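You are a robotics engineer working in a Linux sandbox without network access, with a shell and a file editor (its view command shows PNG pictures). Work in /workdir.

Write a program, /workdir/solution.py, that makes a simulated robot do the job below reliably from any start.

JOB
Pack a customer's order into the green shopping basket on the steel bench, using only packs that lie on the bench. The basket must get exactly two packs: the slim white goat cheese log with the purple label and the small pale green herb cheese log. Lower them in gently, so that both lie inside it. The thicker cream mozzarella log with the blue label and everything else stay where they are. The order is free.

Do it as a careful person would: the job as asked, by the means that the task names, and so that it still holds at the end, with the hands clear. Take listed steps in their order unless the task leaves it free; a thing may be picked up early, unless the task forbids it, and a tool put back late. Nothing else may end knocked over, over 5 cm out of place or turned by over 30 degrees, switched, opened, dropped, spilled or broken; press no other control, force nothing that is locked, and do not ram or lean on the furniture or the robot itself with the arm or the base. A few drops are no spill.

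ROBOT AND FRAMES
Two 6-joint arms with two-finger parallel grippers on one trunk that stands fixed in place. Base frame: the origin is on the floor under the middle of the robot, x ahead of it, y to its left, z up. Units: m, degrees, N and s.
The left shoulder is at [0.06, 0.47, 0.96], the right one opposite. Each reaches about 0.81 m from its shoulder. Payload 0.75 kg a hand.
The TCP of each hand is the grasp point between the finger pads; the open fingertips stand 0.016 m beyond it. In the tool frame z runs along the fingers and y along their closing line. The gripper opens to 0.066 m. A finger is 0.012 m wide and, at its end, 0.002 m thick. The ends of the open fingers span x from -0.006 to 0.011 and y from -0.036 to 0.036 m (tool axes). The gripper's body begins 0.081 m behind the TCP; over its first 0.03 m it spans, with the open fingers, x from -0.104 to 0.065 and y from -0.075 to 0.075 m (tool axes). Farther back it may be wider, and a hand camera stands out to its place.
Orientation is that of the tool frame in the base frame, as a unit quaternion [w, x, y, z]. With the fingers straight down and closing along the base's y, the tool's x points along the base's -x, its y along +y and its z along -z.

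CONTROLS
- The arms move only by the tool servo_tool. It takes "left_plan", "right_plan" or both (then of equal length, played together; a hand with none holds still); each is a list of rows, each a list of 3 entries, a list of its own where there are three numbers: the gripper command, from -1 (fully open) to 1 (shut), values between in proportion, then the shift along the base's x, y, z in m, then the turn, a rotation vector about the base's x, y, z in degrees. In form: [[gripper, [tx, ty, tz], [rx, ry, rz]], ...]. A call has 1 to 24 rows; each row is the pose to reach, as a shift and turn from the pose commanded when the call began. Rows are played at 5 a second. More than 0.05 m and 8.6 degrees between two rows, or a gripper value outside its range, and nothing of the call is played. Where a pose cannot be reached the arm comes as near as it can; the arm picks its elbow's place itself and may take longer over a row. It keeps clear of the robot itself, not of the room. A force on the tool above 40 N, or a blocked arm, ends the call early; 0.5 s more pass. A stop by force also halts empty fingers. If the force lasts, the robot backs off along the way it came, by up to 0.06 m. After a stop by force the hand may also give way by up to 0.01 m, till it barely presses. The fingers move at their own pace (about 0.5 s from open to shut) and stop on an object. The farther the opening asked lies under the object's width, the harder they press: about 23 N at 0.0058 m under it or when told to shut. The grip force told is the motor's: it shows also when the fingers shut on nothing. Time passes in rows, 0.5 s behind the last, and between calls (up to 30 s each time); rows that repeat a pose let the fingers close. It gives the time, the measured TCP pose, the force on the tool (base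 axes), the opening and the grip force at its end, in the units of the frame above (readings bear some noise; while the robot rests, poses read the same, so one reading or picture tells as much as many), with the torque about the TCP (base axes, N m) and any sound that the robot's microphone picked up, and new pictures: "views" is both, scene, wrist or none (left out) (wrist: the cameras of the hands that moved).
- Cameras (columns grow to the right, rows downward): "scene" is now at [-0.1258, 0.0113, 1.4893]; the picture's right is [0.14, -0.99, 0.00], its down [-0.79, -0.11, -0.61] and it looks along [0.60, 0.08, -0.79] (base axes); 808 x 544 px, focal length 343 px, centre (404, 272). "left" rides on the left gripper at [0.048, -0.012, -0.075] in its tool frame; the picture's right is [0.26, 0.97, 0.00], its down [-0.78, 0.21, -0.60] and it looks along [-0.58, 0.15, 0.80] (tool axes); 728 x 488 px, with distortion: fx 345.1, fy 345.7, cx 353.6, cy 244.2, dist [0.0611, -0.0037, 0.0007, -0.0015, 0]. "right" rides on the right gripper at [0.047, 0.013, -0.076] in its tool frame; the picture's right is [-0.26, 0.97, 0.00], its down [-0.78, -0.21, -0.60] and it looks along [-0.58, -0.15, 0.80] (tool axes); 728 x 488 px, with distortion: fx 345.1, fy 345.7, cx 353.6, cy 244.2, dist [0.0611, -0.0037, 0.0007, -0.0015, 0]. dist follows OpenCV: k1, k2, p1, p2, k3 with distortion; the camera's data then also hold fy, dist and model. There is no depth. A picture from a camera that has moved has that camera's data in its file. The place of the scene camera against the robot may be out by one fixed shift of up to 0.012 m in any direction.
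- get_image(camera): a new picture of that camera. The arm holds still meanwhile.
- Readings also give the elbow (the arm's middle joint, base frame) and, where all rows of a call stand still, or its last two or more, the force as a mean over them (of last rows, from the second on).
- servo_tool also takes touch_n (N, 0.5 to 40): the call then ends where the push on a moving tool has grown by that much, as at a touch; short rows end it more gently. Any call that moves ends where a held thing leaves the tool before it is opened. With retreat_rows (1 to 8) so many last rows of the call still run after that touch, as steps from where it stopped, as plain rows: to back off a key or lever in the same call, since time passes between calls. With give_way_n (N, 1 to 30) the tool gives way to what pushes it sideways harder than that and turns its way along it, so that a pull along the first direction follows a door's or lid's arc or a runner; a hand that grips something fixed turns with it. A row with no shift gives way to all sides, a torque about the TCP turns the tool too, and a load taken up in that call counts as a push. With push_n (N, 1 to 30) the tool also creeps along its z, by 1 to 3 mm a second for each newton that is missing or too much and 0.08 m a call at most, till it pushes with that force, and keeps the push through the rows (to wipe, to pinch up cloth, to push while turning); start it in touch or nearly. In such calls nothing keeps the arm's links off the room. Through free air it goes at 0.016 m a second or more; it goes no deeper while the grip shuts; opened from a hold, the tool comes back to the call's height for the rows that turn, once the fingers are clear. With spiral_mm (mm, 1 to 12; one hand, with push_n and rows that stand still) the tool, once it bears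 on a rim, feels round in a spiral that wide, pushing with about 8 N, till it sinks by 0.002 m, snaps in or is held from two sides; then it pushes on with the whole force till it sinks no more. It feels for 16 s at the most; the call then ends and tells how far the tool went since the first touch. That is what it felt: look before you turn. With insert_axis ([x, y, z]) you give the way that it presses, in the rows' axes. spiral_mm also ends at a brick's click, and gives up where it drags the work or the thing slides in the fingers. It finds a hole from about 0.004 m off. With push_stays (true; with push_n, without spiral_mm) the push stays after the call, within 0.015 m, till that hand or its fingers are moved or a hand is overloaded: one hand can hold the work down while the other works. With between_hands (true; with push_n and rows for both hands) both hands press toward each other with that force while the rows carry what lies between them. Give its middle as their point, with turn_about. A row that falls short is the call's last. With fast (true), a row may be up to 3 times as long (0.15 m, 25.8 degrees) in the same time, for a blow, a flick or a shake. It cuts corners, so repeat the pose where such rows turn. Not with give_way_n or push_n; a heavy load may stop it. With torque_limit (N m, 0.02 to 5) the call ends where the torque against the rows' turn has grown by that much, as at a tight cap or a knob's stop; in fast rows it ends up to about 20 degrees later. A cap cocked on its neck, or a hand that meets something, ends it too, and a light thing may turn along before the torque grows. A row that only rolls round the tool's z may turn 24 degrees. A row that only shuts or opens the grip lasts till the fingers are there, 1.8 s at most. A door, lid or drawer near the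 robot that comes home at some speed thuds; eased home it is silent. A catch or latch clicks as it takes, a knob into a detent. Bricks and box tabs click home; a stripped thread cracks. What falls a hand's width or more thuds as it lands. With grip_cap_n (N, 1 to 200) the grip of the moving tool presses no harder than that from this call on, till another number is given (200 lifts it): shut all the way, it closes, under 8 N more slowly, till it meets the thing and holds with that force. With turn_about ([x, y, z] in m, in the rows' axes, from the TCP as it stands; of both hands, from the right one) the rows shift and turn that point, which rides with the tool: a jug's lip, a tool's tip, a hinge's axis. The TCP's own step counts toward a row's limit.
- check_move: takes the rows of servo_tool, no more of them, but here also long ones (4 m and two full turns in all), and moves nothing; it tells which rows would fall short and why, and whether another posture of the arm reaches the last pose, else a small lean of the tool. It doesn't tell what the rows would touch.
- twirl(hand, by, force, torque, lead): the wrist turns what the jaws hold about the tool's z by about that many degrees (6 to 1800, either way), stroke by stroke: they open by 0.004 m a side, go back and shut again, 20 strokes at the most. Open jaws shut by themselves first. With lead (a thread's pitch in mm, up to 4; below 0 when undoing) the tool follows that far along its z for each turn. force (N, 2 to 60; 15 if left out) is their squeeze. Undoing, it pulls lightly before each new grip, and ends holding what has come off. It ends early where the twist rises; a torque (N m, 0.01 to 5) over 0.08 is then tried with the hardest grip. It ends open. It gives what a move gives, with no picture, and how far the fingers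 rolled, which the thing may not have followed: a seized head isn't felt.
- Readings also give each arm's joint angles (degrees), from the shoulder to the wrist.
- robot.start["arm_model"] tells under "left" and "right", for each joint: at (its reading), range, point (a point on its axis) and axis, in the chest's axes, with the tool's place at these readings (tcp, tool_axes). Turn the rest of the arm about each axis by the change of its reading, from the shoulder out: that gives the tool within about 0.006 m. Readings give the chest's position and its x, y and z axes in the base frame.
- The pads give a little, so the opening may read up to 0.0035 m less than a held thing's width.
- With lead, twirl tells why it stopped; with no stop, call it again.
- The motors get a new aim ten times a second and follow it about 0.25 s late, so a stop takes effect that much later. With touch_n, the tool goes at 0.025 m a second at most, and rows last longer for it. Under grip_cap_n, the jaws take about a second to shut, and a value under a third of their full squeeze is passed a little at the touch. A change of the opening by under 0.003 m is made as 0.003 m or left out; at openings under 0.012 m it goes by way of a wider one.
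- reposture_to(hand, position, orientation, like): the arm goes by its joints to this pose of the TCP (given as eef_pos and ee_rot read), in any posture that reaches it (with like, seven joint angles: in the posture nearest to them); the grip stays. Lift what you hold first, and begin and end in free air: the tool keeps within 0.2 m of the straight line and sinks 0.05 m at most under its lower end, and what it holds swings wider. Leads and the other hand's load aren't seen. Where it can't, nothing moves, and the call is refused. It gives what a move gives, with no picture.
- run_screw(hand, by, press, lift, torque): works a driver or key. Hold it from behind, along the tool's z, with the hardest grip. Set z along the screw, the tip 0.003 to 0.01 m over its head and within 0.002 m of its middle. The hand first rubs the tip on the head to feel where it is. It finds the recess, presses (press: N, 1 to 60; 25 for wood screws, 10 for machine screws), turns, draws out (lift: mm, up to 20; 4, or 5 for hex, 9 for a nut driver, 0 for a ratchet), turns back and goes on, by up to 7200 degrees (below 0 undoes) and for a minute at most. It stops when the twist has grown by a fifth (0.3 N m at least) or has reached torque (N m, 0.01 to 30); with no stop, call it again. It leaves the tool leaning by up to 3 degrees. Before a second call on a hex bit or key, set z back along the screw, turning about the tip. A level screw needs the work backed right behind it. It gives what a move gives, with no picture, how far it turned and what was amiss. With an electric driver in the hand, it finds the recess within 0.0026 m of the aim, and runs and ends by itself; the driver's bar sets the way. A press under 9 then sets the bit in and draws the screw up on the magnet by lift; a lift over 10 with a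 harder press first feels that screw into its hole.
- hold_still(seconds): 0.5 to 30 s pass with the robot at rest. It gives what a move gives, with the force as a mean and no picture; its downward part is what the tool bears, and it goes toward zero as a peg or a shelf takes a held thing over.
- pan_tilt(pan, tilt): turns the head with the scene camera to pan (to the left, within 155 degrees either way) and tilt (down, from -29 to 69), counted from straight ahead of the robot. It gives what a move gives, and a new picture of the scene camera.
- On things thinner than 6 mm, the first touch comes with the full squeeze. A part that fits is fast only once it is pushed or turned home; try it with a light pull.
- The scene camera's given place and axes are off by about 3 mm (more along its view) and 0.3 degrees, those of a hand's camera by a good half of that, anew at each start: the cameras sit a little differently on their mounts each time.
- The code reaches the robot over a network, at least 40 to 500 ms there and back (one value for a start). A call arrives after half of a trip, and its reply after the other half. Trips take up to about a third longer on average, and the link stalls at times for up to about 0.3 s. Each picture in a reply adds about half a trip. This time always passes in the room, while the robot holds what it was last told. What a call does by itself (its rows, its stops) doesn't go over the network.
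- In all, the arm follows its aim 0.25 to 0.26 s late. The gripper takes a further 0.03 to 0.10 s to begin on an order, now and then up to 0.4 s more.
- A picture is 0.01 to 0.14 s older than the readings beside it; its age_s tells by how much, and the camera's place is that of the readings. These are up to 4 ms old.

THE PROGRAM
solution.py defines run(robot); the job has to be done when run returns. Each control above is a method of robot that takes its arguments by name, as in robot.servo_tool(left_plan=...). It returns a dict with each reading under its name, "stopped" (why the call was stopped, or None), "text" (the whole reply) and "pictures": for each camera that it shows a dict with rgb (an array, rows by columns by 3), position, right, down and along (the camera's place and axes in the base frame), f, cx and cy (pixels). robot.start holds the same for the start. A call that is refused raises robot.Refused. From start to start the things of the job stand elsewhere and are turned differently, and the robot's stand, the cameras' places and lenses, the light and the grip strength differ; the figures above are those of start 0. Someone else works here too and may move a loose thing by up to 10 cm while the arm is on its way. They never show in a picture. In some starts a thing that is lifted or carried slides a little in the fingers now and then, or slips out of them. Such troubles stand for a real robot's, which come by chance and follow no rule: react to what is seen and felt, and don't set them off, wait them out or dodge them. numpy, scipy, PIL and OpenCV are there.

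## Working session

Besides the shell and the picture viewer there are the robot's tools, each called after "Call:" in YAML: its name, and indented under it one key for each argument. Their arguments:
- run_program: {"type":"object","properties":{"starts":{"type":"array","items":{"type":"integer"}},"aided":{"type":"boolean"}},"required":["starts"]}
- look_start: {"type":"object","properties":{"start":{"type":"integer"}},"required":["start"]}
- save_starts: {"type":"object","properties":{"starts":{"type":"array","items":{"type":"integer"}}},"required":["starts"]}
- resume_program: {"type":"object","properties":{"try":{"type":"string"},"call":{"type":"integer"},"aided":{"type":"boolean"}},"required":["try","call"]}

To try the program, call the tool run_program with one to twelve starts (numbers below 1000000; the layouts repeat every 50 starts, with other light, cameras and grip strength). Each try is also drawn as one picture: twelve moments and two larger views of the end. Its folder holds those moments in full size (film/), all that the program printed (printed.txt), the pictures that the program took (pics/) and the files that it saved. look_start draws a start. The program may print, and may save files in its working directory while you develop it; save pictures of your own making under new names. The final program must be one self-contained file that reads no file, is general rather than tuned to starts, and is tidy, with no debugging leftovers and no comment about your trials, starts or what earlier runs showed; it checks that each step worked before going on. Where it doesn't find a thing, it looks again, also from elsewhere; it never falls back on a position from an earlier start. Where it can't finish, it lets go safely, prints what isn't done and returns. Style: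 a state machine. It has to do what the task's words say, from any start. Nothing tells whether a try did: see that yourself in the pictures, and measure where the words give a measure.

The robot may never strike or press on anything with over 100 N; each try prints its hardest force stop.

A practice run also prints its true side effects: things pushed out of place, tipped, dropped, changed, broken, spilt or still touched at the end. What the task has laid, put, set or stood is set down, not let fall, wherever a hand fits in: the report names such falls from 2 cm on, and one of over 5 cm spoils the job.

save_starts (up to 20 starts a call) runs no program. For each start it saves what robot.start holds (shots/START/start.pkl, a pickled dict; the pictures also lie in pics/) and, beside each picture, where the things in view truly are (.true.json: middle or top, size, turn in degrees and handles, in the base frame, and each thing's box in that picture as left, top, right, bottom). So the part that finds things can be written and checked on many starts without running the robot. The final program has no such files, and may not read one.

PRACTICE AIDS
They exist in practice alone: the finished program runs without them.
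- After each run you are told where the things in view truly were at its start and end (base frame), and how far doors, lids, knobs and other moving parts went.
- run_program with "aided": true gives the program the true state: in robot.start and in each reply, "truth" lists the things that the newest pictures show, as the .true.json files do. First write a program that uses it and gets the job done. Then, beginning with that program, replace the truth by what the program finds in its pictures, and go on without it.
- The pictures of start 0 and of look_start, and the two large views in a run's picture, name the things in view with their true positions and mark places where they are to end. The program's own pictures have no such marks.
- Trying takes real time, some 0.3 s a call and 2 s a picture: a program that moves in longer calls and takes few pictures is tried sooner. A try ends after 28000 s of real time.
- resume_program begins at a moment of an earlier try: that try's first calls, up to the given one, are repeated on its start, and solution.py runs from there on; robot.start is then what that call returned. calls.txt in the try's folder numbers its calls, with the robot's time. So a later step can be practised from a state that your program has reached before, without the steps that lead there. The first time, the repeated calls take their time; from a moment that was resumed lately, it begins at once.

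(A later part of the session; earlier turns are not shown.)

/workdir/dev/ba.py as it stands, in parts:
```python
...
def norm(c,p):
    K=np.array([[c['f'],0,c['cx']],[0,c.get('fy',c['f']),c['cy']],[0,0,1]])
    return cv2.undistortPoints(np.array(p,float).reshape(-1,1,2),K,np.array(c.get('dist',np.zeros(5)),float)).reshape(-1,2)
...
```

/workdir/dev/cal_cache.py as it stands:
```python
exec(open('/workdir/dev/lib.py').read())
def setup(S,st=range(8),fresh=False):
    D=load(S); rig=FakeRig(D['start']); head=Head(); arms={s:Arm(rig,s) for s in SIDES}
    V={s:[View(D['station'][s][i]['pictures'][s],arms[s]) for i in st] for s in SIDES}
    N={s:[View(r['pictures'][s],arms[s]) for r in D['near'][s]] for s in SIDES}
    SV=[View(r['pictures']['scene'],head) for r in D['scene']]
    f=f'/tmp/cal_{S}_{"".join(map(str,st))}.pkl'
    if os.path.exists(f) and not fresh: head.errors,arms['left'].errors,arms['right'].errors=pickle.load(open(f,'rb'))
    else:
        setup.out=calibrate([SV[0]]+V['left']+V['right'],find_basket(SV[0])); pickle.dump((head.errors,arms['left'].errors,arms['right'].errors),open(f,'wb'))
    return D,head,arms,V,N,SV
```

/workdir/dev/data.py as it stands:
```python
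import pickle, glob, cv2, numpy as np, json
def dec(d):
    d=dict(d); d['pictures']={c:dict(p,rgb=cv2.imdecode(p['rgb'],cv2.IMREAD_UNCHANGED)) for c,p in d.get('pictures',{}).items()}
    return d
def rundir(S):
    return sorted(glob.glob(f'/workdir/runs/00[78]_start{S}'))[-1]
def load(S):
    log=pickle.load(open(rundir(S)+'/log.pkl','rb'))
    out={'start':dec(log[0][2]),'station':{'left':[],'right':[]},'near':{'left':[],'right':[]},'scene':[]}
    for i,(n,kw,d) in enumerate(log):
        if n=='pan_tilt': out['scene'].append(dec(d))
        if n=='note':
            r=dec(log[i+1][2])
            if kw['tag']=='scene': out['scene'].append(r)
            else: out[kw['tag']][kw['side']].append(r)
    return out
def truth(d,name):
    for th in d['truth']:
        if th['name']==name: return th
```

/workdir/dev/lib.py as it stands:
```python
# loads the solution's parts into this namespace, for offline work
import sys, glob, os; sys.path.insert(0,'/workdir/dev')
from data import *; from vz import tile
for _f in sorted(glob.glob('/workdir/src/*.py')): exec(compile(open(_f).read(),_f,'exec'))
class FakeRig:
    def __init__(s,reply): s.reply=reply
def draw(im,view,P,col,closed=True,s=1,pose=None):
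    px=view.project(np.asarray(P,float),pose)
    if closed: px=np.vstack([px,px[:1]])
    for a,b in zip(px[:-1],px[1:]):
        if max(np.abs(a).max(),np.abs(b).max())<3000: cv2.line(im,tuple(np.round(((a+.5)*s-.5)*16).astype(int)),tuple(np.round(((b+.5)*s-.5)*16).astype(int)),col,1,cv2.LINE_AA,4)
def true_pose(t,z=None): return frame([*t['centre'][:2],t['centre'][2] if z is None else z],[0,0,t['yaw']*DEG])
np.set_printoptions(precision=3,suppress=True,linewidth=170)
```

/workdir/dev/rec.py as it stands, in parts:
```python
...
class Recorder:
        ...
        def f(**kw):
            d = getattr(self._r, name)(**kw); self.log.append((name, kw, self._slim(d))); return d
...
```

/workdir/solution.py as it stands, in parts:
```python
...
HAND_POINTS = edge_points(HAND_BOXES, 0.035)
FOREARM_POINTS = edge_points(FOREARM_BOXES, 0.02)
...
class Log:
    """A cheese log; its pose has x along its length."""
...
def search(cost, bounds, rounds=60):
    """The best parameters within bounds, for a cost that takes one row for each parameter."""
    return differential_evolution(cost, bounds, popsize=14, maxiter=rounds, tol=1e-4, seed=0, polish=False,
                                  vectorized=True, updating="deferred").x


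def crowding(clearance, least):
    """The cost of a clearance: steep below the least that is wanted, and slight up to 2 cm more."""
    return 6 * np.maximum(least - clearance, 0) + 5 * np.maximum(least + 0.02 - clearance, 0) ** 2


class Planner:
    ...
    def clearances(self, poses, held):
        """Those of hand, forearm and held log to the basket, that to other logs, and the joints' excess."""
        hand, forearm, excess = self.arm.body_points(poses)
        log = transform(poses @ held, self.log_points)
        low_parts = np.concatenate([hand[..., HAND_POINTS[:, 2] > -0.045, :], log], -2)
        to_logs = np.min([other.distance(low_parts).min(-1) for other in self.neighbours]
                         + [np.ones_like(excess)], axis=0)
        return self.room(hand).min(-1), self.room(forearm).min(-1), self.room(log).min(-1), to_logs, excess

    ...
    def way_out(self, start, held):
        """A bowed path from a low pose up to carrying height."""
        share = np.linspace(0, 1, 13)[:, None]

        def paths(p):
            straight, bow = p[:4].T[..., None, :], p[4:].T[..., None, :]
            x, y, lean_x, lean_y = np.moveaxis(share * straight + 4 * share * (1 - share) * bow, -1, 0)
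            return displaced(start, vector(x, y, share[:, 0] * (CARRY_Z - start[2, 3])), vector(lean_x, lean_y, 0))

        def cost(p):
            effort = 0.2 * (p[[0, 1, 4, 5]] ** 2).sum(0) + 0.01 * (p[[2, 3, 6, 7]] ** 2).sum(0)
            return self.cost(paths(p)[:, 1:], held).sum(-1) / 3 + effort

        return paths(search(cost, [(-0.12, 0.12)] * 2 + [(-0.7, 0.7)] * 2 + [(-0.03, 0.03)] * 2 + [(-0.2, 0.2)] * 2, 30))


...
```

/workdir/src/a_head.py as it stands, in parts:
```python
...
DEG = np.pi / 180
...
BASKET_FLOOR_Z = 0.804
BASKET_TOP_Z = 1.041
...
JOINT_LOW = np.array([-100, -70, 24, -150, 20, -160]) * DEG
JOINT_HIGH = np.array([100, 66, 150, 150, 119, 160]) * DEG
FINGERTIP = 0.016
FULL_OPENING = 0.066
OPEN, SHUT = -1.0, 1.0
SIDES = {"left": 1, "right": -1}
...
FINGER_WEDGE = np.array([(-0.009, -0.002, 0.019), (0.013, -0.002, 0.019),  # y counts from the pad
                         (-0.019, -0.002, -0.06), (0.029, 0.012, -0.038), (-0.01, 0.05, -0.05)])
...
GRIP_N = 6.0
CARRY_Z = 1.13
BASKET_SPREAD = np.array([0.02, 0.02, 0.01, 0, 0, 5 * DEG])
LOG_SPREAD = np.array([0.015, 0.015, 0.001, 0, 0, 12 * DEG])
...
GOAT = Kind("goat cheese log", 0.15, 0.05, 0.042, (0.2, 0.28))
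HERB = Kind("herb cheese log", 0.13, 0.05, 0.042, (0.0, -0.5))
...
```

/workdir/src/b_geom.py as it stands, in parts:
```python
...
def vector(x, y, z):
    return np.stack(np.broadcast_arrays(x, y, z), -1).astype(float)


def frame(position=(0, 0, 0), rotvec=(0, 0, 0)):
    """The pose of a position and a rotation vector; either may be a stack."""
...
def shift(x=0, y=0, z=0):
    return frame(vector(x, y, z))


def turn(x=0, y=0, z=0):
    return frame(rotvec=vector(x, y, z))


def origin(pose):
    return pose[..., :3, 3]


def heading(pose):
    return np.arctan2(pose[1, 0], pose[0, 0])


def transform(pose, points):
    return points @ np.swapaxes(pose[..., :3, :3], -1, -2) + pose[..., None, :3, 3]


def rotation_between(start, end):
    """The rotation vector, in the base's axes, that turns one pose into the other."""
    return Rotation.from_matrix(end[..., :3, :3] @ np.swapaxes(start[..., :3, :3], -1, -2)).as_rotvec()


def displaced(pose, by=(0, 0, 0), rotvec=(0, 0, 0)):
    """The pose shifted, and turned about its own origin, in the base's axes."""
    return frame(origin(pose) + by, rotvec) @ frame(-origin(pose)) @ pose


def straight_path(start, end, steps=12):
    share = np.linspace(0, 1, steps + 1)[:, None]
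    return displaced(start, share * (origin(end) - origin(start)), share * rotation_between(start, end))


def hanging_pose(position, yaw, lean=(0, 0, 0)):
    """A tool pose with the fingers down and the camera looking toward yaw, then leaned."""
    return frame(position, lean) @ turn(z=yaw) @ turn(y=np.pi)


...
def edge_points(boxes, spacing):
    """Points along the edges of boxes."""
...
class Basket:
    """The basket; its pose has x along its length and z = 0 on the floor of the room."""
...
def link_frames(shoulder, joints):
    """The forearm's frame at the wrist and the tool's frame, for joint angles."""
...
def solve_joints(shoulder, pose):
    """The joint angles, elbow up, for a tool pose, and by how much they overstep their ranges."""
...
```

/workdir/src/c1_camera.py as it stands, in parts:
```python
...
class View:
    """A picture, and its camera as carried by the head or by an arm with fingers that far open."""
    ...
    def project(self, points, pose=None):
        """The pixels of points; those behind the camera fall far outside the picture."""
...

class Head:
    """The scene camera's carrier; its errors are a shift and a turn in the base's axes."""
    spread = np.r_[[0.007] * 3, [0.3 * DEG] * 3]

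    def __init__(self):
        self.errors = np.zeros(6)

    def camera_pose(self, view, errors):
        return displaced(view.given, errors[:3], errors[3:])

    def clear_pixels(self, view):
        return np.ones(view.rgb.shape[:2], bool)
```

```bash
cd /workdir; cat > src/d_plan.py <<'E'


# ------------------------------------------------------------------------------------- planning

def search(cost, bounds, rounds):
    """The best parameters within bounds, for a cost that takes one row for each parameter."""
    return differential_evolution(cost, bounds, popsize=14, maxiter=rounds, tol=1e-4, seed=0, polish=False,
                                  vectorized=True, updating="deferred").x


def crowding(clearance, least):
    """The cost of a clearance: steep below the least that is wanted, and slight up to 2 cm more."""
    return 6 * np.maximum(least - clearance, 0) + 5 * np.maximum(least + 0.02 - clearance, 0) ** 2


def grasp_pose(log_pose, flip, pitch=0.0, roll=0.0, aside=0.0):
    """The tool's pose on a log, aside of its middle toward the hand's camera."""
    return (log_pose @ turn(z=np.pi * flip) @ shift(x=-aside) @ turn(x=roll) @ turn(y=np.pi + pitch)
            @ shift(z=-GRIP_DEPTH))


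class Planner:
    """Finds tool poses and paths for one arm and one log, either beside the basket or inside it."""

    def __init__(self, arm, kind, room, neighbours=()):
        self.arm, self.kind, self.room, self.neighbours = arm, kind, room, neighbours
        half = np.array([kind.length, kind.width, kind.height / 2]) / 2
        self.log_points = edge_points([(-half, half)], 0.05)

    def clearances(self, poses, held):
        """Those of hand, forearm and held log to the basket, that to other logs, and the joints' excess."""
        hand, forearm, excess = self.arm.body_points(poses)
        log = transform(poses @ held, self.log_points)
        to_logs = np.min([other.distance(np.concatenate([hand, log], -2)).min(-1) for other in self.neighbours]
                         + [np.ones_like(excess)], axis=0)
        return self.room(hand).min(-1), self.room(forearm).min(-1), self.room(log).min(-1), to_logs, excess

    def cost(self, poses, held):
        hand, forearm, log, to_logs, excess = self.clearances(poses, held)
        return (crowding(hand, 0.013) + crowding(forearm, 0.009) + crowding(log, 0.008)
                + 0.4 * crowding(to_logs, 0.004) + excess)

    def is_clear(self, poses, held):
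        hand, forearm, _, _, excess = self.clearances(poses, held)
        return min(hand.min(), forearm.min()) > 0.003 and excess.max() < 0.05

    def way_out(self, start, held):
        """A bowed path from a low pose up to carrying height."""
        share = np.linspace(0, 1, 13)[:, None]

        def paths(p):
            straight, bow = p[:4].T[..., None, :], p[4:].T[..., None, :]
            x, y, lean_x, lean_y = np.moveaxis(share * straight + 4 * share * (1 - share) * bow, -1, 0)
            return displaced(start, vector(x, y, share[:, 0] * (CARRY_Z - start[2, 3])), vector(lean_x, lean_y, 0))

        def cost(p):
            effort = 0.2 * (p[[0, 1, 4, 5]] ** 2).sum(0) + 0.01 * (p[[2, 3, 6, 7]] ** 2).sum(0)
            return self.cost(paths(p)[:, 1:], held).sum(-1) / 3 + effort

        bounds = [(-0.12, 0.12)] * 2 + [(-0.7, 0.7)] * 2 + [(-0.03, 0.03)] * 2 + [(-0.2, 0.2)] * 2
        return paths(search(cost, bounds, 30))

    def grasp(self, log_pose, aside):
        """The tool's pose in the log's frame that leaves the hand most room."""
        flip, pitch, roll = np.array(list(product((0, 1), np.arange(-40, 41, 5) * DEG, np.arange(-12, 13, 3) * DEG))).T
        grasps = grasp_pose(np.eye(4), flip, pitch, roll, aside)
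        poses, held = log_pose @ grasps, np.linalg.inv(grasps)
        twist = solve_joints(self.arm.shoulder, poses)[0][:, 5]
        cost = (self.cost(poses, held) + self.cost(poses @ shift(z=-HOVER), held)
                + 0.04 * pitch ** 2 + 0.4 * roll ** 2 + 0.0003 * twist ** 2)
        return grasps[np.argmin(cost)]

    def release(self, basket, held):
        """The tool's pose for letting go in the basket, and the gap left under the log there."""
        def poses(p):
            x, y, yaw, lean_x, lean_y, gap = p
            middle = origin(basket.pose @ shift(x, y, BASKET_FLOOR_Z + self.kind.height / 2 + gap))
            return hanging_pose(middle, yaw, vector(lean_x, lean_y, 0)) @ frame(-origin(held))

        def cost(p):
            tool = poses(p)
            log = tool @ held
            askew = 0.03 * log[:, 2, 0] ** 2 + 0.08 * log[:, 2, 1] ** 2
            tips = transform(tool, vector(0, (-0.036, 0.036), FINGERTIP))[..., 2].min(-1)
            stretch = np.linalg.norm(origin(tool) - self.arm.shoulder, axis=-1)
            return (self.cost(tool, held) + p[5] + askew + 0.02 * stretch
                    + 6 * np.maximum(BASKET_FLOOR_Z + 0.002 - tips, 0))

        best = search(cost, [(-0.14, 0.14), (-0.08, 0.08), (-np.pi, np.pi), (-0.5, 0.5), (-0.5, 0.5), (0, 0.09)], 90)
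        return poses(best), best[5]


def plan_look(arm, target, room):
    """A tool pose at carrying height from which the hand's camera sees a spot well, between the fingers."""
    def poses(p):
        return hanging_pose(vector(*p[:3]), p[3], vector(p[4], p[5], 0))

    def cost(p):
        tool = poses(p)
        camera = tool @ arm.mount
        sight = target - origin(camera)
        distance = np.linalg.norm(sight, axis=-1)
        off_aim = 1 - (camera[:, :3, :3] @ BEST_SIGHT * sight).sum(-1) / distance
        blocked = crowding(room(target - np.linspace(0.1, 1, 20)[:, None] * sight[:, None]).min(-1), 0.04)
        joints, excess = solve_joints(arm.shoulder, tool)
        return (3 * off_aim + 0.3 * distance + 0.2 * sight[:, 2] / distance + 0.2 * blocked + 2 * excess
                + 0.03 * (p[4] ** 2 + p[5] ** 2) + 0.002 * joints[:, 5] ** 2)

    bounds = [(0.2, 0.55), (target[1] - 0.25, target[1] + 0.25), (CARRY_Z, 1.25), (-np.pi, np.pi)] + [(-0.6, 0.6)] * 2
    return poses(search(cost, bounds, 50))


def plan_meeting(giver, taker, held):
    """The pose of a log, above the basket's rim, at which two hands can face each other on it."""
    def poses(p):
        x, y, z, yaw, tilt, roll = p
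        return shift(x, y, z) @ turn(z=yaw) @ turn(x=-giver.sign * np.pi / 2 + tilt) @ turn(z=roll)

    def cost(p):
        log = poses(p)
        total = 0.05 * log[:, 2, 0] ** 2 + 0.05 * p[4] ** 2 + 0.1 * p[2]
        for arm, tool in (giver, log @ np.linalg.inv(held)), (taker, facing_grasp(log, held)):
            for standoff in 0, STANDOFF:
                pose = tool @ shift(z=-standoff)
                hand, forearm, excess = arm.body_points(pose)
                joints = solve_joints(arm.shoulder, pose)[0]
                lowest = np.minimum(hand[..., 2].min(-1), forearm[..., 2].min(-1))
                total = (total + excess + crowding(lowest - BASKET_TOP_Z, 0.04)
                         + 0.002 * ((joints - (JOINT_LOW + JOINT_HIGH) / 2) ** 2 * (0, 1, 1, 1, 4, 0.5)).sum(-1))
        return total

    bounds = [(0.28, 0.5), (-0.1, 0.1), (1.14, 1.3), (-0.5, 0.5), (-0.4, 0.4), (-np.pi, np.pi)]
    return poses(search(cost, bounds, 50))


def facing_grasp(log_pose, held):
    """The pose of a second hand on the log's underside, back to back with the fingers that hold it."""
    holder = np.linalg.inv(held)
    toward_camera = np.sign(holder[0, 0])
    along = holder[0, 3] - toward_camera * HANDS_APART
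    return grasp_pose(log_pose @ shift(x=along) @ turn(x=np.pi), flip=toward_camera < 0)
E
cat > src/e_arm.py <<'E'


# ---------------------------------------------------------------------------------------- robot

class Rig:
    """The robot's controls, and the newest of its readings."""

    def __init__(self, robot):
        self.robot, self.reply = robot, dict(robot.start)

    def call(self, control, **arguments):
        reply = getattr(self.robot, control)(**arguments)
        self.reply.update(reply)
        return reply


class Head:
    """The scene camera's carrier.  Its errors are a shift and a turn in the base's axes."""
    spread = np.r_[[0.007] * 3, [0.3 * DEG] * 3]

    def __init__(self, rig):
        self.rig, self.errors = rig, np.zeros(6)

    @staticmethod
    def camera_pose(view, errors):
        return displaced(view.given, errors[:3], errors[3:])

    @staticmethod
    def clear_pixels(view):
        return np.ones(view.rgb.shape[:2], bool)

    def look(self, **pan_and_tilt):
        reply = self.rig.call("pan_tilt", **pan_and_tilt) if pan_and_tilt else self.rig.call("get_image", camera="scene")
        return View(reply["pictures"]["scene"], self)


class Arm:
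    """One arm.  Its poses are true ones: the readings with the joints' offsets taken out.

    Its errors are those six offsets, then the shift and the turn of its camera on the mount.
    """
    spread = np.r_[np.array([1.2, 1.2, 1.2, 4, 2, 2]) * DEG, [0.0015] * 3, [0.2 * DEG] * 3]

    def __init__(self, rig, side):
        self.rig, self.side, self.sign = rig, side, SIDES[side]
        self.shoulder = np.add(rig.reply["arm_model"][side]["point"][1], rig.reply["chest position"])
        self.errors = np.zeros(12)
        self.reading = self.command = self._read()
        self.mount = np.linalg.inv(self.reading) @ View(rig.reply["pictures"][side], self).given
        self.grip = OPEN

    def _read(self):
        w, x, y, z = self.rig.reply[self.side + "_ee_rot"]
        return frame(self.rig.reply[self.side + "_eef_pos"], Rotation.from_quat([x, y, z, w]).as_rotvec())

    def _joints(self, poses):
        return solve_joints(self.shoulder, poses)[0]

    def _tool(self, joints):
        return link_frames(self.shoulder, joints)[1]

    @property
    def pose(self):
        return self._tool(self._joints(self.reading) + self.errors[:6])

    @property
    def opening(self):
        return self.rig.reply[self.side + "_width"]

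    @property
    def holds(self):
        return self.grip == SHUT and HELD_OPENING[0] < self.opening < HELD_OPENING[1]

    def camera_pose(self, view, errors):
        tool = self._tool(self._joints(view.given @ np.linalg.inv(self.mount)) + errors[:6])
        return tool @ self.mount @ frame(errors[6:9], errors[9:])

    def clear_pixels(self, view):
        clear = np.ones(view.rgb.shape[:2], np.uint8)
        for sign in -1, 1:
            corners = view.project((FINGER_WEDGE + (0, view.opening / 2, 0)) * (1, sign, 1), self.mount)
            cv2.fillConvexPoly(clear, cv2.convexHull(corners.astype(np.int32)), 0)
        return clear > 0

    def body_points(self, poses):
        """Points on the hand and on the forearm at tool poses, and the joints' excess there."""
        joints, excess = solve_joints(self.shoulder, poses)
        forearm = link_frames(self.shoulder, joints)[0]
        return transform(poses, HAND_POINTS), transform(forearm, FOREARM_POINTS), excess

    def look(self):
        view = View(self.rig.call("get_image", camera=self.side)["pictures"][self.side], self, self.opening)
        self.reading = view.given @ np.linalg.inv(self.mount)
        return view

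    def follow(self, path, speed=0.15, **options):
        """Move the tool from where it is through a path of poses; tells why it stopped, or None."""
        commands = self._tool(self._leading(np.vstack([self._joints(self.reading), self._joints(path) - self.errors[:6]])))
        steps, turns = np.diff(origin(commands), axis=0), rotation_between(commands[:-1], commands[1:])
        rows_per_step = np.maximum(np.linalg.norm(steps, axis=1) / (speed / 5),
                                   np.linalg.norm(turns, axis=1) / min(7.5 * DEG, speed)) + 1e-6
        run = np.r_[0, np.cumsum(rows_per_step)]
        count = int(np.ceil(run[-1])) + 2
        pace = np.minimum(np.minimum(np.arange(1, count + 1), np.arange(count, 0, -1)), 3)
        spots = np.interp(np.cumsum(pace) / pace.sum() * run[-1], run, np.arange(len(run)))
        index = np.minimum(spots.astype(int), len(steps) - 1)
        share = (spots - index)[:, None]
        rows = displaced(commands[index], share * steps[index], share * turns[index])
        self.command = commands[0]
        for chunk in np.array_split(rows, int(np.ceil(count / 24))):
            if stopped := self._play(chunk, **options):
                return stopped
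        return None

    def _leading(self, joints):
        """The joint commands for a path: friction makes each lead the joint the way it turns."""
        lead = np.clip(self._joints(self.command) - joints[0], 2.5 * LEAD_DOWN, 2.5 * LEAD_UP)
        low, high = np.minimum(LEAD_DOWN, lead), np.maximum(LEAD_UP, lead)
        commands = [joints[0] + lead]
        for start, end in zip(joints, joints[1:]):
            for spot in np.linspace(start, end, 7)[1:]:
                lead = np.clip(lead + (end - start), low, high)
                commands.append(spot + lead)
        return np.array(commands)

    def _play(self, poses, **options):
        shifts = origin(poses) - origin(self.command)
        turns = rotation_between(self.command, poses) / DEG
        plan = [[self.grip, a.tolist(), b.tolist()] for a, b in zip(shifts, turns)]
        stopped = self.rig.call("servo_tool", **{self.side + "_plan": plan}, **options)["stopped"]
        self.reading = self._read()
        if not stopped and np.linalg.norm(origin(self.reading) - origin(poses[-1])) > 0.045:
            stopped = "the arm fell short"
        self.command = self.reading if stopped else poses[-1]
        return stopped

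    def step_to(self, pose, speed=0.06, **options):
        """Go to a pose in a straight line."""
        return self.follow(straight_path(self.pose, pose, 6)[1:], speed, **options)

    def swing_to(self, pose, speed=0.2):
        """Go to a pose by the joints, through free air, without sagging on the way."""
        path = self._tool(np.linspace(self._joints(self.pose), self._joints(pose), 17))
        heights = origin(path)[:, 2]
        sag = np.maximum(np.linspace(heights[0], heights[-1], 17) - heights, 0)
        return self.follow(displaced(path, vector(0, 0, sag))[1:], speed)

    def settle_at(self, pose, tolerance=0.002):
        """Take up what the tool still lacks of a pose close by."""
        for _ in range(3):
            if np.linalg.norm(origin(self.pose) - origin(pose)) < tolerance or self.step_to(pose, 0.04):
                return

    def move_fingers(self, *grips):
        """Play one row for each gripper command, with the tool at rest."""
        plan = [[grip, [0, 0, 0], [0, 0, 0]] for grip in grips]
        stopped = self.rig.call("servo_tool", **{self.side + "_plan": plan}, grip_cap_n=GRIP_N)["stopped"]
        self.grip, self.reading = grips[-1], self._read()
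        self.command = self.reading if stopped else self.command

    def shut(self):
        self.move_fingers(*[SHUT] * 7)

    def open(self):
        self.move_fingers(*[OPEN] * 3)
E
python3 - <<'E'
s=open('/workdir/src/c1_camera.py').read()
s=s[:s.index('class Head')].rstrip()+'\n'
open('/workdir/src/c1_camera.py','w').write(s)
s=open('/workdir/src/a_head.py').read()
s=s.replace('''FINGERTIP = 0.016
''','''LEAD_UP = np.array([0.2, 0.55, 0.45, 0.1, 0.2, 0.15]) * DEG         # of a command over a joint that turns up
LEAD_DOWN = -np.array([0.2, 0.85, 0.85, 0.1, 0.4, 0.15]) * DEG      # and over one that turns down
FINGERTIP = 0.016
''')
s=s.replace('''CARRY_Z = 1.13
''','''GRIP_DEPTH = 0.004                          # how far a log's middle lies beyond the TCP
HELD_OPENING = (0.036, 0.06)
CARRY_Z = 1.13
HOVER = 0.055                               # how far short of a log the hand stops for a last look
STANDOFF = 0.08                             # the same, before it takes a log from the other hand
HANDS_APART = 0.022                         # along a log that both hands hold
BEST_SIGHT = np.array([0, -0.316, 0.949])   # the middle of a hand camera's view past the fingers
''')
open('/workdir/src/a_head.py','w').write(s)
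E
sed -i 's/Head()/Head(rig)/' dev/cal_cache.py
cat > dev/t_plan.py <<'E'
exec(open('/workdir/dev/lib.py').read())
import time
for S in eval(sys.argv[1]):
    st=pickle.load(open(f'/workdir/shots/{S}/start.pkl','rb')); T={t['name']:t for t in json.load(open(f'/workdir/shots/{S}/pics/000_scene.true.json'))['things']}
    b=Basket(true_pose(T['shopping basket'],0)); rig=FakeRig(st); arms={s:Arm(rig,s) for s in SIDES}
    held=np.linalg.inv(grasp_pose(np.eye(4),0)); t=time.time(); o=[]
    def rel(s,k,nb):
        p=Planner(arms[s],k,b.room_inside,nb); pose,gap=p.release(b,held); L=pose@held
        return Log(k,L),'%s%s %2.0f(p%2.0f r%2.0f c%s)'%(s[0],k.name[0],gap*1e3,np.degrees(np.arcsin(abs(L[2,0]))),np.degrees(np.arcsin(abs(L[2,1]))),','.join('%.0f'%min(c*1e3,99) for c in p.clearances(pose,held)[:4]))
    g,a=rel('left',GOAT,[]); o+=[a,rel('right',HERB,[g])[1],'|']
    h,a=rel('right',HERB,[]); o+=[a,rel('left',GOAT,[h])[1],rel('right',GOAT,[h])[1]]
    print('%2d'%S,origin(b.pose)[:2],'%4.0f'%(heading(b.pose)/DEG),*o,'%.0fs'%(time.time()-t),flush=True)
E
(OMP_NUM_THREADS=1 python3 dev/t_plan.py 'range(0,10)' > /tmp/pa.txt & OMP_NUM_THREADS=1 python3 dev/t_plan.py 'range(10,20)' > /tmp/pb.txt; wait); cat /tmp/pa.txt /tmp/pb.txt
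```

```text
 0 [ 0.528 -0.031] -179 lg 35(p 9 r 8 c13,9,8,99) rh 35(p21 r 3 c18,10,62,4) | rh 12(p 3 r 4 c18,9,19,99) lg 43(p12 r 4 c17,9,18,4) rg 50(p 1 r 0 c25,29,22,4) 2s
 1 [ 0.42 -0.02]  -90 lg  0(p 1 r 1 c33,18,28,99) rh  0(p 3 r 0 c31,23,29,24) | rh  0(p 1 r 0 c31,23,27,99) lg  0(p 2 r 2 c31,19,27,19) rg  0(p 9 r 7 c33,12,29,4) 2s
 2 [0.42 0.03]  -90 lg  0(p 0 r 1 c32,25,27,99) rh  0(p 3 r 3 c30,15,26,16) | rh  0(p 1 r 1 c32,15,29,99) lg  0(p 1 r 0 c32,25,27,31) rg 37(p 2 r 0 c39,25,46,4) 2s
 3 [ 0.42 -0.07]  -90 lg 12(p 5 r 2 c16,9,18,99) rh  0(p 0 r 0 c32,32,27,67) | rh  0(p 0 r 0 c32,32,27,99) lg 13(p 5 r 2 c17,9,20,50) rg  0(p 4 r 2 c34,24,37,9) 1s
 4 [ 0.47 -0.02]  -90 lg 10(p 7 r 0 c15,9,19,99) rh  0(p 1 r 1 c34,16,29,24) | rh  0(p 2 r 0 c34,16,31,99) lg 10(p 7 r 1 c16,9,16,20) rg 37(p 2 r 1 c33,28,38,4) 2s
 5 [0.451 0.021]    2 lg  0(p 5 r 1 c32,19,26,99) rh 35(p 4 r 3 c25,24,21,4) | rh  7(p 5 r 1 c14,9,27,99) lg  7(p14 r 5 c18,9,49,4) rg 43(p 1 r 2 c29,19,20,4) 2s
 6 [ 0.432 -0.025]    0 lg  5(p12 r 2 c28,9,39,99) rh 33(p10 r 5 c17,21,21,4) | rh  0(p 0 r 2 c31,24,28,99) lg 37(p 0 r 2 c25,22,26,4) rg  0(p14 r 7 c16,9,32,5) 2s
 7 [ 0.42 -0.02]  -90 lg  0(p 2 r 0 c34,18,27,99) rh  0(p 2 r 1 c27,23,28,17) | rh  0(p 1 r 0 c31,23,27,99) lg  0(p 2 r 1 c32,18,26,21) rg  0(p10 r 6 c31,13,41,5) 2s
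 8 [ 0.42 -0.02]  -90 lg  0(p 1 r 1 c32,18,27,99) rh  0(p 2 r 0 c32,23,28,24) | rh  0(p 1 r 0 c31,23,27,99) lg  0(p 2 r 2 c32,18,26,21) rg  0(p 9 r 6 c31,13,37,4) 2s
 9 [ 0.47 -0.07]  -90 lg 29(p 9 r 0 c13,9,18,99) rh  0(p 1 r 0 c30,23,26,26) | rh  0(p 1 r 0 c31,23,26,99) lg 28(p 7 r 6 c13,9,13,26) rg  0(p 9 r 5 c29,12,30,4) 2s
10 [ 0.47 -0.02]  -90 lg 10(p 4 r 4 c17,9,12,99) rh  0(p 3 r 0 c32,16,29,23) | rh  0(p 3 r 1 c33,16,33,99) lg 10(p 6 r 0 c15,9,16,23) rg 36(p 2 r 1 c31,27,34,4) 2s
11 [ 0.445 -0.111]    3 lg 46(p13 r 7 c13,9,11,99) rh  0(p 2 r 1 c33,27,37,20) | rh  0(p 1 r 0 c30,36,28,99) lg 46(p12 r 6 c13,9,10,14) rg  0(p 1 r 1 c32,25,40,16) 2s
12 [ 0.47 -0.02]  -90 lg 10(p 6 r 0 c16,9,16,99) rh  0(p 3 r 1 c32,16,30,24) | rh  0(p 3 r 0 c32,16,29,99) lg 10(p 7 r 0 c17,9,18,23) rg 36(p 3 r 0 c33,26,38,4) 2s
13 [0.42 0.03]  -90 lg  0(p 0 r 1 c32,25,26,99) rh  0(p 3 r 3 c31,15,29,17) | rh  0(p 2 r 0 c31,15,35,99) lg  0(p 1 r 1 c31,25,27,21) rg 36(p 2 r 0 c36,23,48,4) 2s
14 [ 0.47 -0.07]  -90 lg 29(p 6 r 7 c21,9,8,99) rh  0(p 1 r 0 c31,23,26,24) | rh  0(p 1 r 0 c31,22,27,99) lg 28(p 6 r 6 c14,9,10,28) rg  0(p 8 r 5 c28,11,29,4) 2s
15 [ 0.441 -0.041]    3 lg 17(p10 r 0 c13,9,19,99) rh  0(p12 r 2 c30,12,62,5) | rh  0(p 1 r 0 c30,22,26,99) lg 36(p 8 r 1 c28,16,23,4) rg  0(p 8 r 5 c27,10,25,4) 2s
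16 [ 0.47 -0.02]  -90 lg 10(p 7 r 0 c16,9,19,99) rh  0(p 2 r 1 c32,16,27,25) | rh  0(p 3 r 1 c33,16,30,99) lg 13(p 3 r 3 c27,9,20,40) rg 36(p 2 r 1 c32,28,34,4) 2s
17 [ 0.42 -0.02]  -90 lg  0(p 1 r 1 c32,18,28,99) rh  0(p 2 r 0 c31,23,28,24) | rh  0(p 1 r 0 c31,23,27,99) lg  0(p 2 r 2 c31,18,26,20) rg  0(p 9 r 6 c30,12,40,4) 2s
18 [ 0.406 -0.048]  176 lg  6(p 7 r 4 c21,9,17,99) rh  0(p 7 r 1 c31,13,43,4) | rh  0(p 1 r 1 c33,26,27,99) lg 36(p 1 r 3 c28,23,23,4) rg  0(p 5 r 1 c33,16,40,8) 2s
19 [ 0.425 -0.01 ] -177 lg  0(p 6 r 0 c32,11,26,99) rh  2(p15 r 5 c13,9,42,4) | rh  0(p 2 r 1 c32,23,37,99) lg 36(p 2 r 1 c27,29,25,4) rg  5(p15 r11 c33,10,42,3) 2s
```

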